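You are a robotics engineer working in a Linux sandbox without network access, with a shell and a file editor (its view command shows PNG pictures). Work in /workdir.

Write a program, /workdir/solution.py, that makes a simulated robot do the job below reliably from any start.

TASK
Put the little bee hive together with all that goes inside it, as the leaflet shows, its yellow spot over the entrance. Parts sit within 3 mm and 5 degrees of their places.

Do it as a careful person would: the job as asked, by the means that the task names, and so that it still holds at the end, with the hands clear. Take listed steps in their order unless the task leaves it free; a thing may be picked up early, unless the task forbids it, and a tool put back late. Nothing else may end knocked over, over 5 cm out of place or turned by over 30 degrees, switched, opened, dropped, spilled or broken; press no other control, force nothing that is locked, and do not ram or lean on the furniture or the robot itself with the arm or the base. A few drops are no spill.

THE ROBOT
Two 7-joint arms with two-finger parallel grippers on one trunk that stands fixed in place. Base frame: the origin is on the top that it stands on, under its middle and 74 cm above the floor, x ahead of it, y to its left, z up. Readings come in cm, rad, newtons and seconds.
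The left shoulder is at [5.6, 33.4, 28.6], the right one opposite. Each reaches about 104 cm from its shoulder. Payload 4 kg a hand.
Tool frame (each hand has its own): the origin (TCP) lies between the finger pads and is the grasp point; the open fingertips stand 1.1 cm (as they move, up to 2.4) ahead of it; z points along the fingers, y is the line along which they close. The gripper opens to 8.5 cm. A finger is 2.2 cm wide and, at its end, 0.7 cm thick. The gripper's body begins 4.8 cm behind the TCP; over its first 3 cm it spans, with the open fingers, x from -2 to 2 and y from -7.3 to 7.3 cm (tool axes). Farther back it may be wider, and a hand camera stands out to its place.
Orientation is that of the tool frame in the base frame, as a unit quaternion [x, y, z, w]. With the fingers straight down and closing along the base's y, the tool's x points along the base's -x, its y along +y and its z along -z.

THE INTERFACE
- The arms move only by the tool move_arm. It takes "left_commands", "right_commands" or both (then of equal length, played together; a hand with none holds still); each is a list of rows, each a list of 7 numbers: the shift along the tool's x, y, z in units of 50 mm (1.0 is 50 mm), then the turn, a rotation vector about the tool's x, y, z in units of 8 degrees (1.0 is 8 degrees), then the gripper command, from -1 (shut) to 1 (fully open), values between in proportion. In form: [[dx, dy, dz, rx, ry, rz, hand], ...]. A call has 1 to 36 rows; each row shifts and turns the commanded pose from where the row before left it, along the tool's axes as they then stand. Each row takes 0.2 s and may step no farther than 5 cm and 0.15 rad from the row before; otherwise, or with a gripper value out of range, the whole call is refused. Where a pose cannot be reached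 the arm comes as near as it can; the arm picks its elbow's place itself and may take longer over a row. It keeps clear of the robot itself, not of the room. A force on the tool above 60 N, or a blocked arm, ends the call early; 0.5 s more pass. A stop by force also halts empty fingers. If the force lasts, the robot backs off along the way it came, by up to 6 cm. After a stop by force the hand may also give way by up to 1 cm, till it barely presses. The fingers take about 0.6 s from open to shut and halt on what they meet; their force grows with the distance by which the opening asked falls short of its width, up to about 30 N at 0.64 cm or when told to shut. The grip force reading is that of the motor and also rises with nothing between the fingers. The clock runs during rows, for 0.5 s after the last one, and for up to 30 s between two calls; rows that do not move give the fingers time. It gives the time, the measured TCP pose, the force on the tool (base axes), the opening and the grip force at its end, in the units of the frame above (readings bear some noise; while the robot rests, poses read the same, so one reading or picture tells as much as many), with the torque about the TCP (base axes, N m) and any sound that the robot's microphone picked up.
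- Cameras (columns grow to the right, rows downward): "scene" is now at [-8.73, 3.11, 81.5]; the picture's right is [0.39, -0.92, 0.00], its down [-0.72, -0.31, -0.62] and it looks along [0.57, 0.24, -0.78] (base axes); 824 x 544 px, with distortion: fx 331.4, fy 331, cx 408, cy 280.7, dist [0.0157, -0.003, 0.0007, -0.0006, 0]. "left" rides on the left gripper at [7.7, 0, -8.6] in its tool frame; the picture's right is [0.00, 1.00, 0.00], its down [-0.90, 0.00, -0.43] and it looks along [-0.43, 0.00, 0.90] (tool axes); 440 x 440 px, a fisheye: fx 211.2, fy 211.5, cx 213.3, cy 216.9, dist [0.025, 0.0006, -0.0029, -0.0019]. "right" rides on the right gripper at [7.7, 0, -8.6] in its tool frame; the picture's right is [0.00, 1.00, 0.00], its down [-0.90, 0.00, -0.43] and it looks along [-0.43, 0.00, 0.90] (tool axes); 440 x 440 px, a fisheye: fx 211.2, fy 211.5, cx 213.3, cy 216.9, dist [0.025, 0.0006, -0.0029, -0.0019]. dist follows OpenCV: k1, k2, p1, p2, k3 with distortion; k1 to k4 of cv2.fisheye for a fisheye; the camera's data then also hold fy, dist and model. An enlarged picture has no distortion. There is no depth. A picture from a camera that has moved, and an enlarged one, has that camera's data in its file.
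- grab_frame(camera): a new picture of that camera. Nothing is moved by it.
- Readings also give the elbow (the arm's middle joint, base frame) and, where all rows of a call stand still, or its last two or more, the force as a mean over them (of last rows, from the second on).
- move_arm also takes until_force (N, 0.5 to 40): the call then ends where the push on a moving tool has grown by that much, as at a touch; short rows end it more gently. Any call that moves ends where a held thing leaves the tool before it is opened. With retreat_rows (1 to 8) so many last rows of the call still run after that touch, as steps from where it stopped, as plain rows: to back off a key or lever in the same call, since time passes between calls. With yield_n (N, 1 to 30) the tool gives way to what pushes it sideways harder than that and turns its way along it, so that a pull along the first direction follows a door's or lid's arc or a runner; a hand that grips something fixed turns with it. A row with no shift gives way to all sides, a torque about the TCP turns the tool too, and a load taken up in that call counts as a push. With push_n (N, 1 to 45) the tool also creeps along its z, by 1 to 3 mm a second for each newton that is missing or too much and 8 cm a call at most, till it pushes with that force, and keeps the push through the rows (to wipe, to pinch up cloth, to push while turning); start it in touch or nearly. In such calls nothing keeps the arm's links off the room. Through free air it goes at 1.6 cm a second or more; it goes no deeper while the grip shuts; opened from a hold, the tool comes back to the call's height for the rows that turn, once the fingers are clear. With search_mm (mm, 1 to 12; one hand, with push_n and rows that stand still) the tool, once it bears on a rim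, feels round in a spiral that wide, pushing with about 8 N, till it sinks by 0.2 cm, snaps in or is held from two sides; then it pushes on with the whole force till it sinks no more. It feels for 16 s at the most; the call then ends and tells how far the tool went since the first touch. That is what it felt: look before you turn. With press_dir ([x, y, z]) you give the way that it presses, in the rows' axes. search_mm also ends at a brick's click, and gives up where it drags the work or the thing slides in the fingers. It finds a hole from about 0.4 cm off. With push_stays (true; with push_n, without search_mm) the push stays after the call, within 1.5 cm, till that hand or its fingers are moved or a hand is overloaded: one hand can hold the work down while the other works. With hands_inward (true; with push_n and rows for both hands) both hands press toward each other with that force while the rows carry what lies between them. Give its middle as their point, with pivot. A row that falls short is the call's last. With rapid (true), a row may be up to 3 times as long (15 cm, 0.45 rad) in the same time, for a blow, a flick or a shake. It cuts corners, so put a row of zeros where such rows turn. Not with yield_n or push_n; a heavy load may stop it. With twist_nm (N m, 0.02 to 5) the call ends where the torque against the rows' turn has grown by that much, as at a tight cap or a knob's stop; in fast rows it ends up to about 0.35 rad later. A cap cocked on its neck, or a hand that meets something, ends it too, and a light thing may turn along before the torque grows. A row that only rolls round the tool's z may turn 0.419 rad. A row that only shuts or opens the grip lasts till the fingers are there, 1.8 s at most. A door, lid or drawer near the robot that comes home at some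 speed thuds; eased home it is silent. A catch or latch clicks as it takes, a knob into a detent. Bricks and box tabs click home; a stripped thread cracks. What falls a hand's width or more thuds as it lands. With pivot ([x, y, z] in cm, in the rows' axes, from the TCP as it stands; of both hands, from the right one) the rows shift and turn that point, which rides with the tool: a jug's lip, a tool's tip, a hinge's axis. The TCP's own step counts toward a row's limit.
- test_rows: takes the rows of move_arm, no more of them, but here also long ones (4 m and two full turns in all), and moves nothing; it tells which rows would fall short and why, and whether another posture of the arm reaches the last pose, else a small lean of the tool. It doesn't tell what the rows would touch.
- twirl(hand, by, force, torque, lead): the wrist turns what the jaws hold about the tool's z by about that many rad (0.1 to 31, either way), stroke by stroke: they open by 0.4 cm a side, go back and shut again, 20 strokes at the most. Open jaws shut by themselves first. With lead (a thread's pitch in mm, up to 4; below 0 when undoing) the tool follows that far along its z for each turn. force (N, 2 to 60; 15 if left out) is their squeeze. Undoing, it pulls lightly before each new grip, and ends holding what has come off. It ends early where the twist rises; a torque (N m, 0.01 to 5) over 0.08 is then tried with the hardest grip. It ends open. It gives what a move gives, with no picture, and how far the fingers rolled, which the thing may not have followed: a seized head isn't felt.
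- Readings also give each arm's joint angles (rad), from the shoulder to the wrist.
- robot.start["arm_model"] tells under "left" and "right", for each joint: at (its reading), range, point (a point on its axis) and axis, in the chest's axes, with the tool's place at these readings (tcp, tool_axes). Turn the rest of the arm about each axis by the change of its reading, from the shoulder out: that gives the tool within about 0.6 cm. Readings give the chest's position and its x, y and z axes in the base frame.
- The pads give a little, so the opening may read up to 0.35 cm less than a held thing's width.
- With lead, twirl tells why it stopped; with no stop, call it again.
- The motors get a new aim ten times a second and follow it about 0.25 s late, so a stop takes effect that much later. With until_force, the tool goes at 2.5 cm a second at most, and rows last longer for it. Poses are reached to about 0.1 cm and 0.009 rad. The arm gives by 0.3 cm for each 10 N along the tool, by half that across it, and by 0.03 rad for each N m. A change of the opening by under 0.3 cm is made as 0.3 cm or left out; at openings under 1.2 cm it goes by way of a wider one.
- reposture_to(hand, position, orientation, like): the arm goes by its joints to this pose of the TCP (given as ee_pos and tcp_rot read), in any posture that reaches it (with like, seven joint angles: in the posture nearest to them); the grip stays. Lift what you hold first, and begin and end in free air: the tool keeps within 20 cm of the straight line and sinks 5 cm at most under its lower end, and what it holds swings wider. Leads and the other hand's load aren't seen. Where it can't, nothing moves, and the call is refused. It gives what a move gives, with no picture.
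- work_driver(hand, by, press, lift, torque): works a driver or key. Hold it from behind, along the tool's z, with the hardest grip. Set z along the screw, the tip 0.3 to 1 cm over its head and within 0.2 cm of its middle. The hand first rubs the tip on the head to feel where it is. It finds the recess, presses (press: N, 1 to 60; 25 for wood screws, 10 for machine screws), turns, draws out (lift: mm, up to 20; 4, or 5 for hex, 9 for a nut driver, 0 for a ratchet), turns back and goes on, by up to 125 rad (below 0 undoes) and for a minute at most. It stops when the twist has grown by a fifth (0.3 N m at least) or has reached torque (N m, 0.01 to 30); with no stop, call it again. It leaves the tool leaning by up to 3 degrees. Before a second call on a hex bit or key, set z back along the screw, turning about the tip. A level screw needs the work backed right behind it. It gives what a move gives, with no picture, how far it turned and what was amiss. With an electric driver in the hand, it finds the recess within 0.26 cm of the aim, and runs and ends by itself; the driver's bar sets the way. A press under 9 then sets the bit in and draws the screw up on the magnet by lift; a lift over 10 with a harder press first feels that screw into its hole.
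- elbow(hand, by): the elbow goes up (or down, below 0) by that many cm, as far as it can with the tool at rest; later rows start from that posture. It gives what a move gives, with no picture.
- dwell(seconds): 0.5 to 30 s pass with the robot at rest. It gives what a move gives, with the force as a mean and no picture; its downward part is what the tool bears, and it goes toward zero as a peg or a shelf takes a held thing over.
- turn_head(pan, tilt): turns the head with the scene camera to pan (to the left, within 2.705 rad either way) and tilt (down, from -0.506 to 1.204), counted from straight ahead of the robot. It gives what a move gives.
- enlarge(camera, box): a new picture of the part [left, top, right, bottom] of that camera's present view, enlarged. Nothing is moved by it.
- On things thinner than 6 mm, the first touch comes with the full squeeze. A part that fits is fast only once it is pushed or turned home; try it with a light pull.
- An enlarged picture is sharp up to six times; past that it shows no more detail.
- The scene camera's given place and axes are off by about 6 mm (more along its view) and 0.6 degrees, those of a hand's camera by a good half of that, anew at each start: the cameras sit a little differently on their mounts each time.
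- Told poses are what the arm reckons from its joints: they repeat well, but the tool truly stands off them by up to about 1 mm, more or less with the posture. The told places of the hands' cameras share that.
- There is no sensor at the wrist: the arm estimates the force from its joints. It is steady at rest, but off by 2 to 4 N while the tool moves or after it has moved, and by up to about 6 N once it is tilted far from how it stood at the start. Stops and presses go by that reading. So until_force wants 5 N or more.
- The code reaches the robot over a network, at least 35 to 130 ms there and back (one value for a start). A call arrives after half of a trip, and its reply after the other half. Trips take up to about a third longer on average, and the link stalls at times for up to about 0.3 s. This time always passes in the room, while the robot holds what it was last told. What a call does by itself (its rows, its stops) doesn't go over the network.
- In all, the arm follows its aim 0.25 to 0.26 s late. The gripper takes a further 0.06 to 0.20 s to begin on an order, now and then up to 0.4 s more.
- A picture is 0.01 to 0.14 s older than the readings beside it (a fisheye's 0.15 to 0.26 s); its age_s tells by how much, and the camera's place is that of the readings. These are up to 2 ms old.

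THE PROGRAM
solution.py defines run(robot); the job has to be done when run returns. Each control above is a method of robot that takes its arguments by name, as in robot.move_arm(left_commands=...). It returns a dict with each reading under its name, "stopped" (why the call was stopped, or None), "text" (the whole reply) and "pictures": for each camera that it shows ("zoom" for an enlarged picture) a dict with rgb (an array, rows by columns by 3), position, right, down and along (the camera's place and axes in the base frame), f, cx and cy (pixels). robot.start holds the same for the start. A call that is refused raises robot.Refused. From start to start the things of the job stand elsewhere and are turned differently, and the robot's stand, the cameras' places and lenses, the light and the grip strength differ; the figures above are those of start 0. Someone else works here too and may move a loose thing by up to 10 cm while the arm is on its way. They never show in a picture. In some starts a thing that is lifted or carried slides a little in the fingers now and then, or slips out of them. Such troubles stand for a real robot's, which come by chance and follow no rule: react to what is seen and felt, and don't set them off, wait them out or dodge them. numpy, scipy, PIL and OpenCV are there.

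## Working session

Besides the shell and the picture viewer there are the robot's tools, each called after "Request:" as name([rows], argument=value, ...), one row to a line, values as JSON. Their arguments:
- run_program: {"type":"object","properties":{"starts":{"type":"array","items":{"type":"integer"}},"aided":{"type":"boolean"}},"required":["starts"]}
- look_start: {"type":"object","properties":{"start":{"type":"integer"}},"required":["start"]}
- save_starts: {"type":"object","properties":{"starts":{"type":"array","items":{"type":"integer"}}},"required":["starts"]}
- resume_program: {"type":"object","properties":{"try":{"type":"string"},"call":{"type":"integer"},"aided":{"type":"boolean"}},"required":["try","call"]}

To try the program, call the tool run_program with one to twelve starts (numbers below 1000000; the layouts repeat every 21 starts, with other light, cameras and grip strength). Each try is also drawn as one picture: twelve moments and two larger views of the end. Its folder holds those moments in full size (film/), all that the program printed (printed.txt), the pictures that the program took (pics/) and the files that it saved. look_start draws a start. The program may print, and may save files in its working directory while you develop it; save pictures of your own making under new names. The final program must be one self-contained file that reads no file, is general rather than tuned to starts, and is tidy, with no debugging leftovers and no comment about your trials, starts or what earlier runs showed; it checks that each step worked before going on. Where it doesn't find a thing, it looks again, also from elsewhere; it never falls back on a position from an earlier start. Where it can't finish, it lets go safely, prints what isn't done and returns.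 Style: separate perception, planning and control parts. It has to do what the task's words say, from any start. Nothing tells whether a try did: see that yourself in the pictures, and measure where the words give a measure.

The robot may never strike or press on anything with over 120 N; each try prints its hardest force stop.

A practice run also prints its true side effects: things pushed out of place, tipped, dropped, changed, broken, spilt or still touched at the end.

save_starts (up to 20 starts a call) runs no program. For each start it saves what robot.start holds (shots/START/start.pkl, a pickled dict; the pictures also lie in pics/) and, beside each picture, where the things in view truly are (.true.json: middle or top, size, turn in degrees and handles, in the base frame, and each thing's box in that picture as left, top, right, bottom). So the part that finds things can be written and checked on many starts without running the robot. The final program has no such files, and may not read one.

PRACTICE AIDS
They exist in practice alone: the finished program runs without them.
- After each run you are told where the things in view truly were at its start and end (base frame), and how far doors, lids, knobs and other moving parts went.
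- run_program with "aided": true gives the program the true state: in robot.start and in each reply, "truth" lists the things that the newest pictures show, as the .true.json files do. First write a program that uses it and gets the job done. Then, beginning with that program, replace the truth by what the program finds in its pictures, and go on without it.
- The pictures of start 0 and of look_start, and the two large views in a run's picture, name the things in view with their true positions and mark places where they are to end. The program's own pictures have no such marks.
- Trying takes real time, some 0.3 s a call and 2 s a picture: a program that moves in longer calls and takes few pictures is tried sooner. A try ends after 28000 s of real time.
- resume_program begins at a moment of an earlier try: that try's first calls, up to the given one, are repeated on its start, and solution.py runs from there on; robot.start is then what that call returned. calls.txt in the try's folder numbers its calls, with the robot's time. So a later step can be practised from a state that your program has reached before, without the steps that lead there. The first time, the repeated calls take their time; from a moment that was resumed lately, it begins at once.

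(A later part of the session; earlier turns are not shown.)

```bash
cd /workdir; cat src/a_geometry* src/b_kit* src/c_robot*
```

```text
"""Puts a little bee hive together with two arms and three cameras.

Lengths are in cm and angles in rad. A pose is a 4 x 4 matrix in the base frame.
The sections are: geometry, the kit, perception, planning, control and the job.
"""
from contextlib import suppress
from dataclasses import dataclass, field, replace
from functools import cached_property, lru_cache
from itertools import chain, cycle, islice, permutations, product

import cv2
import numpy as np
from scipy.spatial import ConvexHull
from scipy.spatial.transform import Rotation

# ======================================================================== geometry

X, Y, Z = np.eye(3)


def pose(position=(0, 0, 0), turn=(0, 0, 0)):
    """The pose with this position and this rotation vector or matrix."""
    turn = np.asarray(turn, float)
    result = np.eye(4)
    result[:3, :3] = turn if turn.ndim == 2 else cv2.Rodrigues(turn)[0]
    result[:3, 3] = position
    return result


def inverse(frame):
    return pose(-frame[:3, :3].T @ frame[:3, 3], frame[:3, :3].T)


def transform(frame, points):
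    return np.asarray(points) @ frame[:3, :3].T + frame[:3, 3]


def shifted(frame, shift):
    return pose(shift) @ frame


def turned(frame, turn, pivot):
    """The frame after a turn about a point."""
    return pose(pivot, turn) @ pose(-np.asarray(pivot)) @ frame


def turn_of(frame):
    return Rotation.from_matrix(frame[:3, :3]).as_rotvec()


def angle_between(one, other):
    return np.linalg.norm(turn_of(inverse(one) @ other))


def length(vectors):
    return np.linalg.norm(vectors, axis=-1)


def unit(vectors):
    return vectors / (length(vectors)[..., None] + 1e-12)


def tilt_of(frame):
    return np.arccos(np.clip(frame[2, 2], -1, 1))


def bounds(points, margin=0.0):
    return points.min(0) - margin, points.max(0) + margin


def box_round(points, margin=0.0):
    return np.array(list(product(*np.transpose(bounds(points, margin)))))


def grid(area, step):
    """Points all over an area, as columns by rows by 2."""
    return np.stack(np.meshgrid(*(np.arange(low, high, step) for low, high in np.transpose(area)), indexing="ij"), -1)


def span(half, middle=0.0):
    return middle - half, middle + half


def steps(reach, step):
    """Evenly spaced values from -reach to reach, with 0 among them."""
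    count = int(round(reach / step))
    return np.arange(-count, count + 1) * step


def box(xs, ys, zs, material):
    return np.array(list(product(xs, ys, zs)), float), material


def prism(axis, ends, section, material):
    """A convex section drawn along an axis (0, 1 or 2)."""
    return np.array([np.insert(corner, axis, end) for end in ends
                     for corner in np.asarray(section, float)]), material


def circle(radius, middle=(0, 0), corners=24):
    angles = np.arange(corners) * 2 * np.pi / corners
    return radius * np.c_[np.cos(angles), np.sin(angles)] + middle


def rounded_box(half_x, half_y, height, radius, material):
    ways = unit(np.array([X, Y, Z, (1, 1, 1), *permutations((0, 1, np.sqrt(3)))]))
    corner = np.array([half_x, half_y, height / 2]) - radius + radius * ways
    return np.concatenate([corner * signs for signs in product((-1, 1), repeat=3)]) + Z * height / 2, material


class Shape:
    """A union of convex solids, each given by its corners and its material."""

    def __init__(self, solids):
        self.hulls = [ConvexHull(corners) for corners, _ in solids]
        self.materials = np.array([material for _, material in solids])
        planes = [hull.equations[np.unique(hull.equations.round(4) + 0.0, axis=0, return_index=True)[1]]
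                  for hull in self.hulls]
        self.batches = []
        for count in sorted({len(each) for each in planes}):
            members = [k for k, each in enumerate(planes) if len(each) == count]
            self.batches.append((members, np.array([planes[k] for k in members], np.float32)))
        corners = np.concatenate([corners for corners, _ in solids])
        self.corners = corners[ConvexHull(corners).vertices]
        self.low, self.high = corners.min(0), corners.max(0)
        self.middle, self.top = (self.low + self.high) / 2, Z * self.high[2]
        self.radius = length(corners - self.middle).max()

    def distances(self, points):
        """Points by solids: about how far each point lies outside each solid."""
        result = np.empty((len(points), len(self.hulls)), np.float32)
        for members, planes in self.batches:
            heights = planes[..., :3].transpose(1, 0, 2) @ points.T.astype(np.float32)
            result[:, members] = (heights + planes[..., 3].T[..., None]).max(0).T
        return result

    def solid_at(self, points):
        distances = self.distances(points)
        return np.where(distances.min(1) < 0, distances.argmin(1), -1)

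    def cast(self, origin, rays, swell=0.0):
        """How far each unit ray goes before it meets the shape."""
        depth = np.full(len(rays), np.inf, np.float32)
        offset = self.middle - origin
        near = np.flatnonzero(offset @ offset - (rays @ offset) ** 2 < (self.radius + 2 * abs(swell)) ** 2)
        for _, planes in self.batches if len(near) else ():
            room = (swell - planes[..., 3] - planes[..., :3] @ origin.astype(np.float32)).T[..., None]
            rate = planes[..., :3].transpose(1, 0, 2) @ rays[near].T.astype(np.float32)
            rate[np.abs(rate) < 1e-7] = 1e-7
            reach = room / rate
            enter, leave = np.where(rate < 0, reach, 0).max(0), np.where(rate > 0, reach, np.inf).min(0)
            depth[near] = np.minimum(depth[near], np.where(enter < leave, enter, np.inf).min(0))
        return depth

    @cached_property
    def edges(self):
        """Points along the edges: place, direction and the normals of the two faces."""
        spacing = np.clip(self.radius / 25, 0.2, 1.0)
        rows = []
        for k, hull in enumerate(self.hulls):
            normals = hull.equations[:, :3]
            for face, (corners, neighbours) in enumerate(zip(hull.simplices, hull.neighbors)):
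                for opposite, other in enumerate(neighbours):
                    if other > face and normals[face] @ normals[other] < 0.9995:
                        start, end = hull.points[np.delete(corners, opposite)]
                        count = max(1, round(length(end - start) / spacing))
                        rows += [(start + (end - start) * (i + 0.5) / count, unit(end - start),
                                  normals[face], normals[other], (k, k, k)) for i in range(count)]
        place, way, one, two, owner = np.array(rows).transpose(1, 0, 2)
        owner = owner[:, 0].astype(int)
        beside, other_side, beyond = (self.solid_at(place + 0.03 * shift)
                                      for shift in (one - two, two - one, one + two))
        alike = lambda solid: (solid >= 0) & (solid != owner) & (self.materials[solid] == self.materials[owner])
        seam = (alike(beside) & (other_side < 0) | alike(other_side) & (beside < 0)) & (beyond < 0)
        buried = (beside >= 0) & (other_side >= 0) & (beyond >= 0)
        keep = ~(seam & ((one * two).sum(1) < 0.8)) & ~buried
        return place[keep], way[keep], one[keep], two[keep]

    @cached_property
    def faces(self):
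        """Points spread over the open surface: place, normal and material."""
        random = np.random.default_rng(0)
        triangles = np.concatenate([hull.points[hull.simplices] for hull in self.hulls])
        normals = np.concatenate([hull.equations[:, :3] for hull in self.hulls])
        materials = np.repeat(self.materials, [len(hull.simplices) for hull in self.hulls])
        areas = length(np.cross(triangles[:, 1] - triangles[:, 0], triangles[:, 2] - triangles[:, 0]))
        chosen = random.choice(len(areas), 900, p=areas / areas.sum())
        place = np.einsum("nk,nkd->nd", random.dirichlet((1, 1, 1), len(chosen)), triangles[chosen])
        bare = self.solid_at(place + 0.02 * normals[chosen]) < 0
        return place[bare], normals[chosen][bare], materials[chosen][bare]

    @cached_property
    def skin(self):
        """Points that stand for the shape in tests for room."""
        return np.concatenate([*(hull.points for hull in self.hulls), [hull.points.mean(0) for hull in self.hulls],
                               self.edges[0][::2], self.faces[0][:200]])

    @cached_property
    def lies(self):
        """The poses in which it rests on the plane z = 0, on each of its six sides; upright first."""
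        planes, result = ConvexHull(self.corners).equations, []
        for down in (-Z, X, -X, Y, -Y, Z):
            plane = planes[(planes[:, :3] @ down / -(planes[:, :3] @ self.middle + planes[:, 3])).argmax()]
            result.append(pose(-Z * plane[3], Rotation.align_vectors([-Z], [plane[:3]])[0].as_matrix()))
        return result

    def in_sight(self, eye, points):
        """Which of the shape's own points it does not hide from the eye."""
        rays = points - eye
        return self.cast(eye, unit(rays), -0.002) > length(rays) - 0.06

    def edges_in_sight(self, eye, among=slice(None)):
        """Creases that face the eye and the outlines of round faces."""
        place, _, one, two = (each[among] for each in self.edges)
        first, second = ((eye - place) * one).sum(1) > 0, ((eye - place) * two).sum(1) > 0
        shown = np.where((one * two).sum(1) < 0.8, first | second, first != second)
        shown[shown] = self.in_sight(eye, place[shown])
        return shown

    def faces_in_sight(self, eye, among=slice(None)):
        place, normal, _ = (each[among] for each in self.faces)
        shown = (unit(eye - place) * normal).sum(1) > 0.15
        shown[shown] = self.in_sight(eye, place[shown])
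        return shown


def gap(some, others, enough):
    """The least distance between two lists of (shape, pose), below 0 where they overlap; at most enough."""
    least = enough
    for one, other in product(some, others):
        if length(transform(one[1], one[0].middle) - transform(other[1], other[0].middle)) \
                > one[0].radius + other[0].radius + enough:
            continue
        for (probe, probe_pose), (shape, frame) in ((one, other), (other, one)):
            points = transform(inverse(frame) @ probe_pose, probe.skin)
            points = points[((points > shape.low - enough) & (points < shape.high + enough)).all(1)]
            if len(points):
                least = min(least, shape.distances(points).min())
    return least


def heights(solids, spots):
    """How high the solids reach over each spot."""
    eye, flat = np.append(spots.mean((0, 1)), 2000.0), spots.reshape(-1, 2)
    rays = unit(np.c_[flat, np.zeros(len(flat))] - eye)
    depth = np.min([shape.cast(transform(inverse(frame), eye), rays @ frame[:3, :3]) for shape, frame in solids], 0)
    return np.maximum(eye[2] + depth * rays[:, 2], 0).reshape(spots.shape[:2])


# ======================================================================== the kit
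# Each part has its origin under its middle; x points to the hive's front, z up.

SIDES = (-1, 1)
FRAME_SLOTS = (1.3, -1.4, -4.1, -6.8)
GROOVE, FEEDER_SLOT, ENTRANCE = 3.1, 6.0, -4.45
SMALL_HOLE, BIG_HOLE = -2.75, 5.0
BOARD_HEIGHT = 0.9
FIXTURES, ROUND = ("board", "rack"), ("cork", "plug")


def rack_solids():
    """The blocks that keep the frames upright and the plug's socket, in the board's frame."""
    cuts = [-41, *(edge for y in (-39, -34, -29, -24) for edge in span(0.8, y)), -19.3, -18.7, -17]
    outer, inner = (circle(radius, (11.5, 4), 8) for radius in (1.1, 0.8))
    return [*(box(span(0.4, x), ys, (BOARD_HEIGHT, 3.3), "wood") for x in (5.5, 11.5) for ys in zip(cuts[::2], cuts[1::2])),
            *(prism(2, (BOARD_HEIGHT, 3.55), [outer[k - 1], outer[k], inner[k], inner[k - 1]], "wood") for k in range(8))]


def floor_solids():
    middle, rim = -1.25, (1.2, 2.6)
    cleat = np.array([(0.08, 1.2), (0.08, 2.8), (0.52, 3.53), (1.02, 3.53), (1.02, 1.2)])
    solids = [box(span(8.75), span(10.6), (0, 1.2), "cream"),
              box(span(0.6, middle - 5.8), span(9.5), rim, "cream"),
              box(span(0.6, middle + 5.8), (-9.5, ENTRANCE - 3.1), rim, "cream"),
              box(span(0.6, middle + 5.8), (ENTRANCE + 3.1, 9.5), rim, "cream"),
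              prism(1, span(5), cleat * (-1, 1) + (middle - 6.4, 0), "cream"),
              prism(1, (2, 7), cleat + (middle + 6.4, 0), "cream")]
    for side in SIDES:
        solids += [box(span(5.2, middle), span(0.6, side * 8.9), rim, "cream"),
                   prism(0, span(3, middle), (cleat + (9.5, 0)) * (side, 1), "cream")]
    return solids


def block_solids():
    return [box(span(0.6), span(3), (0.77, 1.4), "red"),
            *(box(span(0.6), (side * 0.9, side * 3), (0, 0.77), "red") for side in SIDES)]


def body_solids():
    cuts = [-9.5, *(edge for y in sorted((*FRAME_SLOTS, FEEDER_SLOT)) for edge in span(0.79, y)), 9.5]
    rail = np.array([(0.25, 0), (0.25, 9.85), (0.4, 10), (0.57, 10), (0.57, 0)])
    solids = [prism(0, (6.3, 6.41), circle(1.7, (ENTRANCE, 4.5)), "yellow")]
    for side in SIDES:
        lining = span(0.3, side * 5.5)
        solids += [box(span(5.2), span(0.6, side * 8.9), (0, 10), "blue"),
                   box(span(0.3, side * 6.1), span(9.5), (0, 10), "blue"),
                   box(lining, span(9.5), (0, 9.35), "wood")]
        solids += [prism(0, lining, [(a, 9.35), (a, 9.8), (a + 0.2 * (a > -9), 10),
                                     (b - 0.2 * (b < 9), 10), (b, 9.8), (b, 9.35)], "wood")
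                   for a, b in zip(cuts[::2], cuts[1::2])]
        solids += [prism(0, span(0.2, side * 5), rail * (way, 1) + (GROOVE, 0), "wood") for way in SIDES]
    return solids


def excluder_solids():
    return [box(span(5.1), span(0.2), (10.6, 12.1), "green"),
            box(span(4.2), span(0.2), (0, 1.6), "green"),
            box(span(4.2), span(0.19), (1.6, 10.6), "grid"),
            *(box(span(0.45, side * 4.65), span(0.2), (0, 10.6), "green") for side in SIDES)]


def frame_solids():
    return [box(span(5.7), span(0.7), (8.6, 10.1), "wood"),
            box(span(4.23), span(0.69), (0, 0.6), "wood"),
            box(span(4.23), span(0.15), (0.6, 8.6), "wax"),
            *(box((side * 4.23, side * 4.76), span(0.69), (0, 8.6), "wood") for side in SIDES)]


def feeder_solids():
    solids = [box(span(5), span(2.1), (0, 0.35), "orange")]
    for side in SIDES:
        solids += [box(span(5), span(0.15, side * 1.95), (0.35, 7.5), "orange"),
                   box(span(0.15, side * 4.85), span(1.8), (0.35, 7.5), "orange"),
                   box(span(0.35, side * 5.35), span(0.7), (6, 7.5), "orange")]
    return solids


def crown_solids():
    solids = [box(span(5.8), span(8.9), (1.2, 1.77), "wood"),
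              prism(2, (1.7, 1.78), circle(0.68, (0, SMALL_HOLE)), "hole"),
              prism(2, (1.7, 1.78), circle(1.17, (0, BIG_HOLE)), "hole")]
    for side in SIDES:
        solids += [box(span(0.3, side * 6.1), span(9.5), (0, 3.7), "wood"),
                   box(span(5.8), span(0.3, side * 9.2), (0, 3.7), "wood")]
    return solids


def cork_solids():
    return [prism(2, (0, 0.7), circle(1.13), "wood"), prism(2, (0.7, 2.1), circle(1.6), "wood")]


def plug_solids():
    cell = [(*corner, z) for radius, z in ((0.2, 0), (0.45, 0.6), (0.45, 1.75)) for corner in circle(radius, corners=16)]
    return [(np.array(cell), "cell"),
            prism(2, (1.75, 2.5), circle(0.6), "yellow"), prism(2, (2.5, 3.8), circle(1.1), "yellow")]


def roof_solids():
    solids = [box(span(7.19), span(10.28), (4.57, 5.17), "tin"), box(span(0.88), span(5.9), (5.17, 7.2), "cream"),
              box(span(6.6), span(9.7), (4.5, 4.57), "cream")]
    for side in SIDES:
        solids += [box((side * 6.6, side * 7.19), span(10.28), (0, 4.57), "cream"),
                   box(span(6.6), (side * 9.7, side * 10.28), (0, 4.57), "cream")]
    return solids


SHAPES = {
    "board": Shape([box(span(16), span(43), (0, BOARD_HEIGHT), "slate")]),
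    "rack": Shape(rack_solids()),
    "floor": Shape(floor_solids()),
    "block": Shape(block_solids()),
    "body": Shape(body_solids()),
    "excluder": Shape(excluder_solids()),
    "frame": Shape(frame_solids()),
    "feeder": Shape(feeder_solids()),
    "fondant": Shape([rounded_box(4.45, 1.6, 6.8, 0.3, "white")]),
    "crown": Shape(crown_solids()),
    "cork": Shape(cork_solids()),
    "plug": Shape(plug_solids()),
    "roof": Shape(roof_solids()),
}
GRIPPED_SHAPES = {**SHAPES, "fondant": Shape([rounded_box(4.45, 1.53, 6.8, 0.3, "white")])}

# The table, and the room on the robot's side of the board in which the leaflet stands; in the board's frame.
KEEP_OUT = Shape([box((-45, 18), span(70), (-3, 0), "table"),
                  prism(1, (-24, 45), [(-15.5, 0), (-32, 27.5), (-45, 27.5), (-45, 0)], "leaflet")])


# ======================================================================== the robot's build

HANDS = {"left": 1, "right": -1}
UPPER_ARM, FOREARM, WRIST_TO_TCP, ARM_RADIUS = 42.1, 31.4, 31.0, 5.5
FULL_OPENING = 8.5
FACING = pose(turn=np.diag([1.0, -1.0, -1.0]))  # fingers down, the hand's camera on the far side
CAMERA_POD = Shape([box((3, 10.3), span(2.6), (-13.5, -8.0), "robot")])


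def other_hand(hand):
    return "right" if hand == "left" else "left"


def shoulder(hand):
    return np.array([6.0, 33.2 * HANDS[hand], 28.6])


def parked(hand):
    """A pose high up at the side, where the arm is free to swing."""
    return pose((52, 42 * HANDS[hand], 34), -0.26 * Y) @ FACING


def fingertip(opening):
    """How far the fingertips stand ahead of the TCP."""
    return np.sqrt(5.67 ** 2 - (opening / 2 - 0.55) ** 2) - 3.2


@lru_cache(maxsize=None)
def gripper(opening):
    half, tip = opening / 2, fingertip(opening)
    links = np.array([(half + 0.1, tip - 3.5), (half + 2.5, tip - 3.5), (max(half + 3.2, 6.8), -6.0),
                      (6.8, -9.5), (0, -9.5), (max(half - 2.2, 0), -4.6)])
    solids = [box(span(2.6), span(4.3), (-9, -4.8), "robot"),
              box((-5.4, -3), span(1.7), (-12.3, -8.4), "robot"),
              prism(2, (-WRIST_TO_TCP, -8.3), circle(4.6, corners=12), "robot"),
              prism(2, span(6, -WRIST_TO_TCP), circle(6.5, corners=12), "robot")]
    for side in SIDES:
        solids += [box(span(1.1), span(0.35, side * (half + 0.35)), (tip - 3.75, tip), "robot"),
                   box(span(0.75), span(0.71, side * (half + 0.71)), (tip - 3.75, tip - 0.65), "robot"),
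                   prism(0, span(2), links * (side, 1), "robot")]
    return Shape(solids)


def hand_solids(tool, opening, with_pod=True):
    return [(gripper(round(float(opening), 1)), tool)] + [(CAMERA_POD, tool)] * with_pod


def wrist_of(tool):
    return transform(tool, -WRIST_TO_TCP * Z)


def lean_and_roll(tool):
    """Splits an orientation into a lean of the fingers from straight down and a roll from FACING."""
    axis = np.cross(-Z, tool[:3, 2])
    lean = unit(axis) * np.arctan2(length(axis), -tool[2, 2])
    upright = pose(turn=-lean) @ tool
    return np.append(lean, np.arctan2(upright[1, 0], upright[0, 0]))


def tool_pose(position, angles):
    """The inverse of lean_and_roll."""
    return pose(position, angles[:3]) @ pose(turn=Z * angles[3]) @ FACING


def between(start, end, share):
    """A pose on the way from one to another; the wrist never rolls through its stop."""
    mix = lambda one, other: one + (other - one) * share
    return tool_pose(mix(start[:3, 3], end[:3, 3]), mix(lean_and_roll(start), lean_and_roll(end)))


def within_reach(hand, tool):
    """Whether the arm gets to a pose with its elbow high and ahead, and its wrist's joints well within range."""
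    line = wrist_of(tool) - shoulder(hand)
    distance, way = length(line), unit(line)
    if not 28 < distance < UPPER_ARM + FOREARM - 1.5:
        return False
    along = (UPPER_ARM ** 2 - FOREARM ** 2 + distance ** 2) / (2 * distance)
    upper_arm = way * along + unit(Z - way * way[2]) * np.sqrt(UPPER_ARM ** 2 - along ** 2)
    forearm = unit(line - upper_arm)
    x, y, z = forearm @ tool[:3, :3]
    downward = unit(tool[:3, 2] - forearm * z) @ unit(forearm * forearm[2] - Z)
    return upper_arm[:2] @ unit(line[:2]) > 3 and -0.39 < z < 0.95 and downward > -0.6 \
        and max(abs(np.arctan2(y, x)), abs(lean_and_roll(tool)[3])) < 2.7
```

```bash
cd /workdir; cat src/d_view* ; sed -n 1,330p src/e_percept.py
```

```text
# ======================================================================== perception

class Lens:
    """Maps points in a camera's frame to pixels and back."""

    def __init__(self, picture):
        self.focal = np.array([picture["f"], picture.get("fy", picture["f"])])
        self.centre = np.array([picture["cx"], picture["cy"]])
        self.size = np.array(picture["rgb"].shape[1::-1])
        self.fisheye = picture.get("model") == "fisheye"
        self.dist = picture.get("dist")

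    def pixels(self, points):
        x, y, z, k = points[..., 0], points[..., 1], points[..., 2], self.dist
        if self.fisheye:
            radius = np.hypot(x, y) + 1e-9
            angle = np.minimum(np.arctan2(radius, z), 1.5)
            scale = angle * np.polyval([*k[::-1], 1], angle * angle) / radius
            x, y = x * scale, y * scale
        else:
            x, y = x / np.maximum(z, 1e-3), y / np.maximum(z, 1e-3)
            if k is not None:
                r2 = np.minimum(x * x + y * y, 4)
                scale = np.polyval([k[4], k[1], k[0], 1], r2)
                x, y = (x * scale + 2 * k[2] * x * y + k[3] * (r2 + 2 * x * x),
                        y * scale + k[2] * (r2 + 2 * y * y) + 2 * k[3] * x * y)
        return np.stack([x, y], -1) * self.focal + self.centre

    def rays(self, pixels):
        flat = (pixels - self.centre) / self.focal
        for _ in range(5):
            radius = np.minimum(length(flat)[..., None], 1.5) + 1e-9
            rays = np.concatenate([unit(flat) * np.sin(radius), np.cos(radius)] if self.fisheye
                                  else [flat, np.ones_like(radius)], -1)
            flat = flat + (pixels - self.pixels(rays)) / self.focal
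        return unit(rays)

    def shows(self, pixels):
        inside = ((pixels > 4) & (pixels < self.size - 5)).all(-1)
        return inside & (length(pixels - self.centre) < 1.03 * self.focal[0]) if self.fisheye else inside

    def window(self, points):
        """The box to enlarge so that it shows these points, or None if the plain picture does as well."""
        flat = points[:, :2] / np.maximum(points[:, 2:], 1e-3)
        low, high = flat.min(0), flat.max(0)
        half = self.size / 2 * max(((high - low) / self.size).max(), 1 / (6 * self.focal[0]))
        if self.size[0] / (2 * half[0]) < 1.15 * self.focal[0]:
            return None
        grid = np.stack(np.meshgrid(steps(1, 0.5), steps(1, 0.5)), -1) * half + (low + high) / 2
        pixels = self.pixels(np.dstack([grid, np.ones(grid.shape[:2])]))
        first = np.maximum([pixels[:, 0, 0].max(), pixels[0, :, 1].max()], 0)
        last = np.minimum([pixels[:, -1, 0].min(), pixels[-1, :, 1].min()], self.size)
        return [int(value) for value in (*first, *last)] if (last - first > 20).all() else None


def camera_pose(picture):
    axes = Rotation.from_matrix(np.c_[picture["right"], picture["down"], picture["along"]])
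    return pose(picture["position"], axes.as_matrix())


# For each material: the ranges of hue (degrees), saturation and brightness.
COLOURS = {
    "blue": ((175, 230), (0.14, 1), (0.1, 1)),
    "green": ((95, 170), (0.33, 1), (0.08, 1)),
    "red": ((-12, 16), (0.52, 1), (0.2, 1)),
    "orange": ((10, 40), (0.72, 1), (0.1, 1)),
    "yellow": ((38, 64), (0.5, 1), (0.3, 1)),
    "wood": ((12, 44), (0.27, 0.75), (0.15, 1)),
    "wax": ((22, 50), (0.55, 1), (0.08, 1)),
    "cell": ((18, 48), (0.42, 0.9), (0.15, 1)),
    "cream": ((-180, 180), (0, 0.33), (0.42, 1)),
    "white": ((-180, 180), (0, 0.3), (0.38, 1)),
    "tin": ((-180, 180), (0, 0.3), (0.35, 1)),
    "slate": ((-180, 180), (0, 0.25), (0.12, 0.55)),
    "hole": ((-180, 180), (0, 1), (0, 0.25)),
}
COLOURS["grid"] = COLOURS["green"]
WAYS = 8  # edge directions that are told apart


@dataclass(eq=False)
class Thing:
    kind: str
    pose: np.ndarray
    settled: bool = True  # it rests flat on something, so its height and tilt are known
    gripped: bool = False

    @property
    def shape(self):
        return (GRIPPED_SHAPES if self.gripped else SHAPES)[self.kind]

    @property
    def middle(self):
        return transform(self.pose, self.shape.middle)

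    @property
    def corners(self):
        return transform(self.pose, self.shape.corners)


def solids_of(things):
    return [(thing.shape, thing.pose) for thing in things]


def interpolate(image, pixels):
    grid = pixels.reshape(len(pixels), -1, 2).astype(np.float32)
    values = cv2.remap(image, grid, None, cv2.INTER_LINEAR, borderMode=cv2.BORDER_REPLICATE)
    return values.reshape(pixels.shape[:-1] + image.shape[2:])


@dataclass(eq=False)
class Mount:
    """How a camera truly sits against its told place, and how far its bearer may turn off its own."""
    play: float
    error: np.ndarray = field(default_factory=lambda: np.eye(4))


class View:
    """A picture, the place that it was taken from and the robot's own parts that may be in it."""

    def __init__(self, picture, mount, solids, limbs):
        self.rgb, self.lens, self.told = picture["rgb"], Lens(picture), camera_pose(picture)
        self.mount, self.solids, self.limbs = mount, solids, limbs
        self.wobble = np.eye(4)  # how far the arm or head stood off its told pose
        self.maps = {}

    @property
    def place(self):
        return self.told @ self.mount.error @ self.wobble

    def project(self, points):
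        return self.lens.pixels(transform(inverse(self.place), points))

    def scale(self, point):
        """Pixels to a cm at a point."""
        return self.lens.focal[0] / length(point - self.place[:3, 3])

    def depth(self, rays, solids):
        """How far rays from the camera go before they meet the solids or the robot."""
        eye, depth = self.place[:3, 3], np.full(len(rays), np.inf)
        for swell, some in ((0.0, solids), (0.15, self.solids)):
            for shape, frame in some:
                depth = np.minimum(depth, shape.cast(transform(inverse(frame), eye), rays @ frame[:3, :3], swell))
        balls = self.limbs - eye
        along = rays @ balls.T
        met = (along > 0) & ((balls ** 2).sum(1) - along ** 2 < ARM_RADIUS ** 2)
        return np.minimum(depth, np.where(met, along, np.inf).min(1, initial=np.inf))

    def sees(self, points, solids):
        rays = points - self.place[:3, 3]
        shown = self.lens.shows(self.project(points))
        shown[shown] = self.depth(unit(rays[shown]), solids) > length(rays[shown]) - 0.1
        return shown

    def edges_of(self, thing, others):
        """The places and directions of the thing's edge points that are in sight."""
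        shown = thing.shape.edges_in_sight(transform(inverse(thing.pose), self.place[:3, 3]))
        places, ways = transform(thing.pose, thing.shape.edges[0][shown]), thing.shape.edges[1][shown]
        shown = self.sees(places, solids_of(other for other in others if other is not thing))
        return places[shown], ways[shown] @ thing.pose[:3, :3].T

    @cached_property
    def smooth(self):
        return cv2.GaussianBlur(np.log(self.rgb.astype(np.float32) + 25), (0, 0), 0.7)

    def colour_map(self, material):
        """How well each pixel's colour goes with a material, from 0 to 255."""
        if material not in self.maps:
            hsv = cv2.cvtColor(cv2.blur(self.rgb, (3, 3)).astype(np.float32) / 255, cv2.COLOR_RGB2HSV)
            (first, last), *ranges = COLOURS[material]
            off_hue = np.abs((hsv[..., 0] - (first + last) / 2 + 180) % 360 - 180) - (last - first) / 2
            fit = np.clip(1 - off_hue / 8, 0, 1)
            for channel, (low, high) in zip((1, 2), ranges):
                fit *= np.clip(1 - np.maximum(low - hsv[..., channel], hsv[..., channel] - high) / 0.1, 0, 1)
            self.maps[material] = np.rint(255 * fit).astype(np.uint8)
        return self.maps[material]

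    def edge_maps(self, slack):
        """For each direction, how strong an edge lies within some pixels of each pixel, from 0 to 255."""
        slack = min((1, 2, 3, 4, 6, 8, 11, 16), key=lambda level: abs(np.log(level / slack)))
        if slack not in self.maps:
            across, down = (cv2.Sobel(self.smooth, cv2.CV_32F, *order) / 8 for order in ((1, 0), (0, 1)))
            disc = cv2.getStructuringElement(cv2.MORPH_ELLIPSE, (slack | 1, slack | 1))
            maps = []
            for angle in np.arange(WAYS) * np.pi / WAYS:
                step = length(down * np.cos(angle) - across * np.sin(angle))
                drift = length(across * np.cos(angle) + down * np.sin(angle))
                strength = np.maximum(step - 1.5 * drift, 0).astype(np.float32)
                strength = strength ** 2 / (strength ** 2 + 0.05 ** 2)
                maps.append(cv2.GaussianBlur(cv2.dilate(strength, disc), (0, 0), slack / 2.5))
            self.maps[slack] = np.rint(255 * np.array(maps)).astype(np.uint8)
        return self.maps[slack]

    def depth_map(self, solids):
        """The depth of the solids and the robot at every fourth pixel."""
        width, height = self.lens.size
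        pixels = np.stack(np.meshgrid(np.arange(1.5, width + 1, 4), np.arange(1.5, height + 1, 4)), -1)
        rays = self.lens.rays(pixels.reshape(-1, 2)) @ self.place[:3, :3].T
        return self.depth(rays, solids).reshape(pixels.shape[:2])

    def steps_across(self, places, ways, reach):
        """For each edge point: its normal in the picture, and where and how strong the steps of colour along it are."""
        pixels = self.project(places)
        along = unit(self.project(places + 0.02 * ways) - pixels)
        normals = along[:, ::-1] * (-1, 1)
        offsets = steps(int(reach) + 1, 0.5)
        line = pixels[:, None] + normals[:, None] * offsets[:, None]
        colours = sum(interpolate(self.smooth, line + along[:, None] * k) for k in (-2, 0, 2)) / 3
        slope = length(colours[:, 2:] - colours[:, :-2])
        before, here, after = slope[:, :-2], slope[:, 1:-1], slope[:, 2:]
        peak = (here > before) & (here >= after) & (here > 0.02)
        where = offsets[2:-2] + 0.25 * (before - after) / np.minimum(before - 2 * here + after, -1e-6)
        strength = np.where(peak, here / (here + 0.08), 0) ** 2
        best = np.argsort(-strength, axis=1)[:, :6]
        return normals, np.take_along_axis(where * peak, best, 1), np.take_along_axis(strength, best, 1)


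# ------------------------------------------------------------------------ fitting edges

@dataclass
class Freedom:
    """Things that move as one, and how far along and about the axes of a frame they may be off."""
    things: list
    frame: np.ndarray
    spread: tuple


def standing(things, shift=0.5, rise=1e-3):
    return Freedom(things, pose(things[0].middle), (shift, shift, rise, 1e-4, 1e-4, shift / 8))


def unbound(thing):
    return Freedom([thing], pose(thing.middle), (0.4, 0.4, 0.4, 0.05, 0.05, 0.05))


def gripped(thing, tool):
    return Freedom([thing], tool, (0.3, 0.12, 0.3, 0.015, 0.05, 0.015))


def fit(views, freedoms, scenery, blurs=(0.2, 0.1, 0.05), calibrate=False):
    """Moves the free things, and the views a little, until the things' edges lie on those in the pictures."""
    for view in views:
        view.wobble = np.eye(4)
    mounts = list(dict.fromkeys(view.mount for view in views)) if calibrate else []
    spreads = ([freedom.spread for freedom in freedoms] + [(0.05,) * 3 + (view.mount.play,) * 3 for view in views]
               + [(0.8,) * 3 + (0.012,) * 3] * len(mounts))
    slots = {id(unknown): 6 * k + np.arange(6) for k, unknown in enumerate([*freedoms, *views, *mounts])}
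    firmness = 1 / np.concatenate(spreads) ** 2
    moved = np.zeros(len(firmness))
    for blur in blurs:
        readings = []
        for view, freedom in product(views, freedoms):
            cameras = [view, view.mount] if calibrate else [view]
            for thing in freedom.things:
                places, ways = view.edges_of(thing, scenery)
                if len(places) < 6:
                    continue
                scale, pixels = view.scale(places.mean(0)), view.project(places)
                normals, where, strength = view.steps_across(places, ways, max(3, 3 * blur * scale))
                pull = np.stack([((view.project(places + 1e-3 * axis) - pixels) * normals).sum(1) * 1e3
                                 for axis in (X, Y, Z)], 1)
                rates = np.hstack([twist_rates(freedom.frame, places, pull)]
                                  + [-twist_rates(view.place, places, pull)] * len(cameras))
                readings.append((np.concatenate([slots[id(unknown)] for unknown in (freedom, *cameras)]),
                                 rates, where, strength, max(0.8, blur * scale)))
        change = solve_edges(readings, firmness, moved)
        moved += change
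        motion = lambda unknown: pose(*change[slots[id(unknown)]].reshape(2, 3))
        for freedom in freedoms:
            for thing in freedom.things:
                thing.pose = freedom.frame @ motion(freedom) @ inverse(freedom.frame) @ thing.pose
        for view in views:
            view.wobble = view.wobble @ motion(view)
        for mount in mounts:
            mount.error = mount.error @ motion(mount)


def solve_edges(readings, firmness, moved):
    """Least squares in which each edge point is drawn to the steps of colour near it."""
    change = np.zeros(len(moved))
    for _ in range(8):
        normal, right = np.diag(firmness), -firmness * (moved + change)
        for slots, rates, where, strength, width in readings:
            miss = where - (rates @ change[slots])[:, None]
            share = strength * np.exp(-0.5 * (miss / width) ** 2)
            share /= (share.sum(1, keepdims=True) + 0.1) * 5 * width ** 2
            normal[np.ix_(slots, slots)] += rates.T @ (rates * share.sum(1, keepdims=True))
            right[slots] += rates.T @ (share * miss).sum(1)
        change += np.linalg.solve(normal, right)
    return change


def twist_rates(frame, places, pull):
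    """How fast edge points move in the picture with a shift and a turn in the frame's axes."""
    pull = pull @ frame[:3, :3]
    return np.c_[pull, np.cross(transform(inverse(frame), places), pull)]


def evidence(views, thing, scenery, unseen=0.0):
    """How well the views bear out that the thing is where it is thought to be, from 0 to 1."""
    met, colours = [], []
    for view in views:
        places, ways = view.edges_of(thing, scenery)
        if len(places) < 6:
            continue
        _, where, strength = view.steps_across(places, ways, 5)
        width = max(1.0, 0.06 * view.scale(thing.middle))
        met.append((np.minimum(strength / 0.15, 1) * np.exp(-0.5 * (where / width) ** 2)).max(1))
        shown = thing.shape.faces_in_sight(transform(inverse(thing.pose), view.place[:3, 3]))
        places, materials = transform(thing.pose, thing.shape.faces[0][shown]), thing.shape.faces[2][shown]
        shown = view.sees(places, solids_of(other for other in scenery if other is not thing))
        for material in set(materials[shown]):
            colours.append(interpolate(view.colour_map(material), view.project(places[shown & (materials == material)])))
    if sum(map(len, met)) < 15 or not colours:
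        return unseen
    return float(np.concatenate(met).mean() * np.sqrt(np.concatenate(colours).mean() / 255))


# ------------------------------------------------------------------------ searching

CELL = 0.5  # of a map of heights
SIGHT_LINES = np.array([way for way in product(range(-2, 3), repeat=3) if max(map(abs, way)) == 2], float)


@lru_cache(maxsize=None)
def sketch(kind):
    """A few edge and face points of a kind, and which of them show from each of SIGHT_LINES."""
    shape = SHAPES[kind]
    edges = np.random.default_rng(0).permutation(len(shape.edges[0]))[:220]
    faces = np.arange(110)
    eyes = shape.middle + 60 * unit(SIGHT_LINES + (0.03, 0.02, 0.01))
    return (edges, np.array([shape.edges_in_sight(eye, edges) for eye in eyes]),
            faces, np.array([shape.faces_in_sight(eye, faces) for eye in eyes]))


class Search:
    """Scores many poses of one kind of thing at once, by colour and by edges."""

    def __init__(self, views, kind, scenery):
        self.views, self.kind, self.shape = views, kind, SHAPES[kind]
        self.solids = solids_of(thing for thing in scenery if thing.kind != "board")
        self.depths = [view.depth_map(self.solids) for view in views]
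        self.step = np.clip(self.shape.radius / 4, 0.7, 2.5)
        count = int(np.clip(1.3 * self.shape.radius / self.step, 3, 15)) * 4
        self.headings = np.outer(np.arange(count) * 2 * np.pi / count, Z)

    def scores(self, poses, slack):
        """With no slack given, by colour alone."""
        if len(poses) > 3000:
            return np.concatenate([self.scores(some, slack) for some in np.array_split(poses, 2)])
        edges, edges_shown, faces, faces_shown = sketch(self.kind)
        sums, counts = np.zeros((2, len(poses))), np.zeros((2, len(poses)))
        for view, depth in zip(self.views, self.depths):
            local = (inverse(view.place) @ poses).astype(np.float32)
            turns, shifts = local[:, :3, :3], local[:, :3, 3]
            eyes = -np.einsum("kij,ki->kj", turns, shifts) - self.shape.middle
            lines = (eyes @ unit(SIGHT_LINES).T).argmax(1)

            def sample(places, shown):
                which, index = np.nonzero(shown[lines])
                points = (turns @ places.T.astype(np.float32))[which, :, index] + shifts[which]
                pixels = view.lens.pixels(points)
                cells = np.clip(pixels + 0.5, 0, view.lens.size - 1).astype(int)
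                gap = depth[cells[:, 1] // 4, cells[:, 0] // 4] - length(points)
                free = view.lens.shows(pixels) & (gap > -0.3)
                return which[free], index[free], points[free], pixels[free], cells[free], gap[free] > 0.3

            def add(row, which, values):
                sums[row] += np.bincount(which, values, len(poses))
                counts[row] += np.bincount(which, minlength=len(poses))

            which, index, _, _, cells, own = sample(self.shape.faces[0][faces], faces_shown)
            materials, material = np.unique(self.shape.faces[2][faces], return_inverse=True)
            maps = np.array([view.colour_map(name) for name in materials])
            add(0, which, own * maps[material[index], cells[:, 1], cells[:, 0]])
            if slack:
                which, index, points, pixels, cells, own = sample(self.shape.edges[0][edges], edges_shown)
                ways = (turns @ self.shape.edges[1][edges].T.astype(np.float32))[which, :, index]
                along = view.lens.pixels(points + 0.2 * ways) - pixels
                way = np.round(np.arctan2(along[:, 1], along[:, 0]) * WAYS / np.pi).astype(int) % WAYS
                maps = view.edge_maps(slack * view.scale(poses[:, :3, 3].mean(0)))
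                add(1, which, own * maps[way, cells[:, 1], cells[:, 0]])
        colour, edge = sums / 255 / (counts + 8)
        return np.sqrt(colour) * edge if slack else colour

    def likely(self, poses):
        """The poses whose colour fits nearly as well as the best one's."""
        scores = self.scores(poses, None)
```

```bash
cd /workdir; sed -n 331,641p src/e_percept.py
```

```text
        return poses[np.argsort(-scores)[:np.clip((scores > 0.7 * scores.max()).sum(), 3000, 24000)]]

    def best(self, poses, slack, count, apart=0.0):
        """The best poses, each some way off the better ones."""
        scores = self.scores(poses, slack)
        poses = poses[np.argsort(-scores)[:count * 60 if apart else count]]
        marks = poses[:, :3] @ np.c_[self.shape.middle + self.shape.radius * np.c_[X, Y].T, (1, 1)].T
        kept, left = [], np.ones(len(poses), bool)
        while apart and left.any() and len(kept) < count:
            kept.append(left.argmax())
            left &= np.linalg.norm(marks - marks[kept[-1]], axis=1).max(1) > apart
        return poses[kept] if apart else poses

    def around(self, poses, shifts, turns):
        """Each pose with every shift and every turn about the thing's middle."""
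        middles = poses[:, :3, :3] @ self.shape.middle + poses[:, :3, 3]
        result = np.tile(np.eye(4), (len(poses), len(turns), len(shifts), 1, 1))
        matrices = Rotation.from_rotvec(turns).as_matrix() @ poses[:, None, :3, :3]
        result[..., :3, :3] = matrices[:, :, None]
        result[..., :3, 3] = (middles[:, None] - matrices @ self.shape.middle)[:, :, None] + shifts
        return result.reshape(-1, 4, 4)

    def narrow(self, poses, reach, axes=(X, Y, Z), count=1):
        """The best poses within reach of the given ones, shifted along two axes and turned about a third."""
        while reach > 0.25:
            step = reach / 3
            shifts = np.array([a * axes[0] + b * axes[1] for a, b in product(steps(reach, step), repeat=2)])
            turns = np.outer(steps(reach, step) / max(self.shape.radius, 3), axes[2])
            turns = np.zeros((1, 3)) if self.kind in ROUND and abs(poses[0, :3, 2] @ axes[2]) > 0.9 else turns
            poses = self.best(self.around(poses, shifts, turns), step, count, apart=reach)
            reach = step
        return poses

    def standing_in(self, area, height):
        """Likely poses of the thing, upright at this height within an area."""
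        spots = grid(area, self.step).reshape(-1, 2)
        feet = np.c_[spots, np.full(len(spots), height + 0.3)]
        for shape, frame in self.solids if self.kind != "board" else ():
            feet = feet[shape.solid_at(transform(inverse(frame), feet)) < 0]
        poses = self.around(np.eye(4)[None], feet - 0.3 * Z, self.headings)
        poses = self.best(self.likely(poses), self.step, 14, apart=1.5 * self.step)
        return self.narrow(poses, self.step, count=6)

    def dropped(self, turns, spots, ground, corner):
        """For each turn and spot, the pose in which the thing first touches a map of heights."""
        probes = self.shape.skin[::len(self.shape.skin) // 60 + 1]
        points = (np.concatenate([self.shape.corners, probes]) - self.shape.middle) @ turns.transpose(0, 2, 1)
        poses = np.tile(np.eye(4), (len(turns), len(spots), 1, 1))
        for k, (turn, some) in enumerate(zip(turns, points)):
            cells = np.clip((spots[:, None] + some[:, :2] - corner) / CELL + 0.5, 0, np.array(ground.shape) - 1).astype(int)
            poses[k, :, :3, :3] = turn
            poses[k, :, :3, 3] = np.c_[spots, (ground[cells[..., 0], cells[..., 1]] - some[:, 2]).max(1)] \
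                - turn @ self.shape.middle
        return poses.reshape(-1, 4, 4)

    def jostle(self, poses, reach, count):
        """Improves poses by random shifts and turns that grow smaller, and keeps the best."""
        random = np.random.default_rng(0)
        while reach > 0.25:
            trials = np.repeat(poses[:, None], 160, 1)
            middles = trials[:, 1:, :3, :3] @ self.shape.middle + trials[:, 1:, :3, 3]
            shifts, turns = random.normal(0, reach / 2.5, (2, 159, 3)) * random.uniform(0.3, 1.2, (159, 1))
            trials[:, 1:, :3, :3] = Rotation.from_rotvec(1.5 * turns / self.shape.radius).as_matrix() @ trials[:, 1:, :3, :3]
            trials[:, 1:, :3, 3] = middles + shifts - trials[:, 1:, :3, :3] @ self.shape.middle
            scores = np.array([self.scores(group, reach / 2) for group in trials])
            order = np.argsort(-scores.max(1))[:max(count, int(0.75 * len(poses)))]
            poses, reach = trials[order, scores.argmax(1)[order]], 0.8 * reach
        return poses[:count]

    def fallen_in(self, area, supports):
        """Likely poses of the thing after a fall within an area, any way up, on or against the supports."""
        low, high = bounds(np.array(area), self.shape.radius)
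        tops = heights(supports, grid((low, high), CELL)).astype(np.float32)
        grounds = tops, cv2.erode(tops, np.ones((5, 5)))
        flat = np.array([pose(turn=heading)[:3, :3] @ lie[:3, :3] for lie in self.shape.lies for heading in self.headings])
        turns = np.concatenate([flat, Rotation.random(500, 0).as_matrix()])
        spots = grid(area, self.step).reshape(-1, 2)
        promise = np.max([self.scores(self.dropped(turn[None], spots, ground, low), 2 * self.step)
                          for turn in turns[::23] for ground in grounds], 0)
        spots = spots[np.argsort(-promise)[:90]]
        poses = np.concatenate([self.likely(self.dropped(turns, spots, ground, low)) for ground in grounds])
        poses = self.jostle(self.best(poses, self.step, 50, apart=1.5 * self.step), 1.5 * self.step, 4)
        flips = Rotation.create_group("O").as_rotvec() @ poses[0, :3, :3].T
        return [*poses, *self.jostle(self.around(poses[:1], np.zeros((1, 3)), flips), self.step, 8)]


def plausibility(thing, scenery):
    """Less than 1 if a thing would reach into another or into the leaflet's room, or would hang in the air."""
    holed = [other for other in scenery if thing.kind in ROUND and other.kind == "crown"]
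    keep_out = [(KEEP_OUT, other.pose) for other in scenery if other.kind == "board"]
    room = gap(solids_of([thing]), solids_of(without(scenery, thing, *holed)) + keep_out, 1)
    if thing.kind != "board" and room < -0.3:
        return 0.4
    return 1.0 if thing.settled or thing.gripped or gap(solids_of([thing]), solids_of(holed), room) < 0.7 else 0.75


def choose(views, thing, poses, freedom_of, scenery, along=(), habit=0.0):
    """Fits the thing from each pose, leaves it at the best and returns the evidence; habit favours the first."""
    others = [other for freedom in along for other in freedom.things]
    before, results = [other.pose for other in others], []
    for start in poses:
        thing.pose = start
        fit(views, [freedom_of(thing), *along], scenery)
        score = evidence(views, thing, scenery) * plausibility(thing, scenery)
        results.append((score + habit * (not results), score, thing.pose, [other.pose for other in others],
                        [view.wobble for view in views]))
        for other, frame in zip(others, before):
            other.pose = frame
    _, score, thing.pose, frames, wobbles = max(results, key=lambda result: result[0])
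    for other, frame in zip(others, frames):
        other.pose = frame
    for view, wobble in zip(views, wobbles):
        view.wobble = wobble
    return score


def without(things, *left_out):
    return [thing for thing in things if thing not in left_out]


def resting(thing):
    return standing([thing])


def relocate(views, thing, scenery, reach, freedom_of=resting, axes=(X, Y, Z), along=()):
    """Looks for the thing near where it is thought to be. Returns the evidence."""
    found = Search(views, thing.kind, without(scenery, thing)).narrow(thing.pose[None], reach, axes, count=2)
    return choose(views, thing, [thing.pose, *found], freedom_of, scenery, along, habit=0.06)


def find(views, thing, scenery, area):
    """Looks for the thing standing upright anywhere in an area. Returns the evidence for the best guess."""
    height = {"board": 0.0, "plug": BOARD_HEIGHT + 0.2}.get(thing.kind, BOARD_HEIGHT)
    poses = Search(views, thing.kind, without(scenery, thing)).standing_in(area, height)
    return choose(views, thing, poses, resting, scenery)


def find_fallen(views, thing, scenery, area, guesses):
    """Looks for the thing any way up, in an area and near some poses. False, and nothing changes, if in vain."""
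    before, others = thing.pose, without(scenery, thing)
    search = Search(views, thing.kind, others)
    poses = [*guesses, *search.jostle(np.array(guesses), 1.5, 2), *search.standing_in(area, BOARD_HEIGHT)[:3],
             *search.fallen_in(area, solids_of(others))]
    if thing.kind == "body":  # it looks nearly the same upside down, and is never carried high enough to turn over
        poses = [start for start in poses if angle_between(start, before) < 2]
    if choose(views, thing, poses, unbound, scenery) < SURE + 0.05:
        thing.pose = before
        return False
    relabel(thing)
    lay_flat(thing)
    return True


def lay_flat(thing):
    """Puts a thing that lies on the board, as nearly as can be seen, exactly onto it."""
    thing.settled = False
    for lie in thing.shape.lies[1 if thing.kind == "plug" else 0:]:  # a plug stands only in its socket
        up = thing.pose[:3, :3] @ lie[2, :3]
        rise = transform(lie, thing.shape.middle)[2] + BOARD_HEIGHT - thing.middle[2]
        if up[2] > np.cos(min(0.3 / thing.shape.radius, 0.1)) and abs(rise) < 0.15:
            thing.pose, thing.settled = shifted(turned(thing.pose, np.cross(up, Z), thing.middle), Z * rise), True


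def relabel(thing):
    """Of the poses in which a symmetrical part looks the same, gives it the plainest."""
    frame = thing.pose
    if thing.kind in ROUND:
        level = abs(frame[2, 2]) > 0.95
        spin = np.arctan2(frame[1, 0], frame[1, 1]) if level else np.arctan2(frame[2, 1], -frame[2, 0])
        thing.pose = frame @ pose(turn=-Z * spin)
    elif thing.kind in ("fondant", "excluder") and frame[2, 2] < -0.2:
        thing.pose = turned(frame, frame[:3, 1] * np.pi, thing.middle)


# ------------------------------------------------------------------------ the scene

CERTAIN, SURE, DOUBTFUL = 0.6, 0.45, 0.3  # evidence
LANDMARKS = ("body", "feeder", "floor", "roof")
KIT = (*LANDMARKS, "board", "fondant", "frame", "frame", "frame", "frame", "excluder", "crown", "block", "plug", "cork")


class Scene:
    """Where the things are and how the cameras sit, as the pictures have shown."""

    def __init__(self):
        self.things, self.hive = [], []
        self.mounts = {"scene": Mount(0.0007), **{hand: Mount(0.002) for hand in HANDS}}

    def one(self, kind):
        return next((thing for thing in self.things if thing.kind == kind), None)

    @property
    def corners(self):
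        return np.concatenate([thing.corners for thing in self.things])

    @property
    def loose(self):
        return [thing for thing in without(self.things, *self.hive) if thing.kind not in FIXTURES]

    def area(self, point=(0, 0), reach=1000.0):
        """The part of the board, and of the table beside and behind it, that lies within reach of a point."""
        low, high = bounds(self.one("board").corners[:, :2], 5)
        low[0] += 5
        middle = np.clip(point[:2], low, high)
        return np.maximum(low, middle - reach), np.minimum(high, middle + reach)

    def on_hive(self, thing):
        """Whether a thing's middle is in or over the hive."""
        low, high = bounds(np.concatenate([part.corners for part in self.hive]))
        return ((thing.middle > low) & (thing.middle < high))[:2].all()

    def missing(self, kinds):
        known = [thing.kind for thing in self.things]
        return [kind for k, kind in enumerate(kinds) if kinds[:k + 1].count(kind) > known.count(kind)]

    def discover(self, views, kinds, area):
        """Looks for those of the kinds that are not yet known."""
        for kind in self.missing(kinds):
            thing = Thing(kind, np.eye(4))
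            least = SURE if kind in (*LANDMARKS, "board") else CERTAIN
            if find(views, thing, [*self.things, thing], self.area() if self.one("board") else area) > least:
                self.things.append(thing)
                if kind == "board":
                    thing.pose = thing.pose @ pose(turn=Z * np.pi * (thing.pose[0, 0] < 0))
                    self.things.append(Thing("rack", thing.pose))

    def calibrate(self, head, hands):
        """Sets the cameras' mounts right by the things that all of them see."""
        before = {thing: thing.middle for thing in self.things}
        self.things = [thing for thing in self.things if relocate(hands, thing, self.things, 4) > DOUBTFUL]
        if self.things:
            shift = np.median([thing.middle - before[thing] for thing in self.things], 0)
            head.mount.error = inverse(head.told) @ shifted(head.told @ head.mount.error, shift)
            self.refine([head, *hands], (0.4, 0.25, 0.12, 0.06))

    def refine(self, views, blurs=(0.12, 0.06, 0.04)):
        fit(views, [resting(thing) for thing in self.things], self.things, blurs, calibrate=True)
        for thing in self.things:
            relabel(thing)

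    def confirm(self, views, thing):
        """Measures a loose thing anew. False, and nothing changes, if it isn't near its place."""
        before, as_it_was = thing.pose, evidence(views, thing, self.things)
        if relocate(views, thing, self.things, 1.5, resting if thing.settled else unbound) < max(SURE, as_it_was - 0.06):
            thing.pose = before
            return as_it_was > SURE
        return True

    def recover(self, views, thing, area, guesses):
        """Looks in an area for a thing, any way up, and for what it has upset. False if it isn't found."""
        least = {other: DOUBTFUL for other in without(self.loose, thing)}
        least.update({other: SURE for other in self.hive if other.kind in ROUND})
        upset = [other for other in least if evidence(views, other, self.things, unseen=1.0) < least[other]]
        if not find_fallen(views, thing, without(self.things, *upset), area, guesses):
            return False
        self.hive = without(self.hive, *upset)
        while upset:
            other = upset.pop()
            find_fallen(views, other, without(self.things, *upset), self.area(other.middle, 13), [other.pose])
        return True

    def let_fall(self, thing):
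        """Takes it that a part which has slipped out went straight down."""
        others = solids_of(without(self.things, thing))
        while thing.corners[:, 2].min() > 0.5 and gap([(thing.shape, shifted(thing.pose, -0.3 * Z))], others, 0) > -0.1:
            thing.pose = shifted(thing.pose, -0.3 * Z)

    def take_in(self, thing, seat):
        """Counts a part as one with the hive from now on, level and at the height of its seat."""
        local = inverse(seat) @ thing.pose
        thing.pose = seat @ pose(transform(local, thing.shape.top) * (1, 1, 0), Z * np.arctan2(local[1, 0], local[0, 0]))
        self.hive.append(thing)

    def hive_evidence(self, views):
        scores = [evidence(views, thing, self.things, None) for thing in self.hive if thing.shape.radius > 10]
        return max([score for score in scores if score is not None] or [SURE])

    def trace_hive(self, views):
        """Follows the hive as a whole if it has been moved."""
        marker = self.one("body") if self.one("body") in self.hive else self.hive[0]
        before, places = marker.pose, [inverse(marker.pose) @ thing.pose for thing in self.hive]
        search = Search(views, marker.kind, without(self.things, *self.hive))
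        results = []
        for start in (before, *search.standing_in(self.area(marker.middle, 13), before[2, 3])):
            for thing, place in zip(self.hive, places):
                thing.pose = start @ place
            fit(views, [standing(self.hive)], self.things)
            results.append((self.hive_evidence(views) - 0.03 * angle_between(before, marker.pose), marker.pose))
        score, best = max(results, key=lambda result: result[0])
        for thing, place in zip(self.hive, places):
            thing.pose = (best if score > SURE else before) @ place
        return score > SURE

    def refresh(self, views):
        """Follows whatever the views show to have been set down elsewhere."""
        for thing in self.loose:
            before = thing.pose
            if thing.settled and evidence(views, thing, self.things, unseen=1.0) < DOUBTFUL \
                    and find(views, thing, self.things, self.area(thing.middle, 13)) < CERTAIN:
                thing.pose = before
        if self.hive_evidence(views) < SURE:
            self.trace_hive(views)

    def measure(self, views, thing, tool=None):
        """Measures a part, held by a tool or let go, together with the hive. False if either isn't seen."""
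        fit(views, [standing(self.hive)], self.things)
        if self.hive_evidence(views) < SURE and not self.trace_hive(views) and self.hive_evidence(views) < DOUBTFUL:
            return False
        freedom_of = unbound if tool is None else lambda thing: gripped(thing, tool)
        axes = (X, Z, Y) if tool is None else tool[:3, [0, 2, 1]].T
        return relocate(views, thing, self.things, 1.5, freedom_of, axes, [standing(self.hive)]) > SURE - 0.05
```

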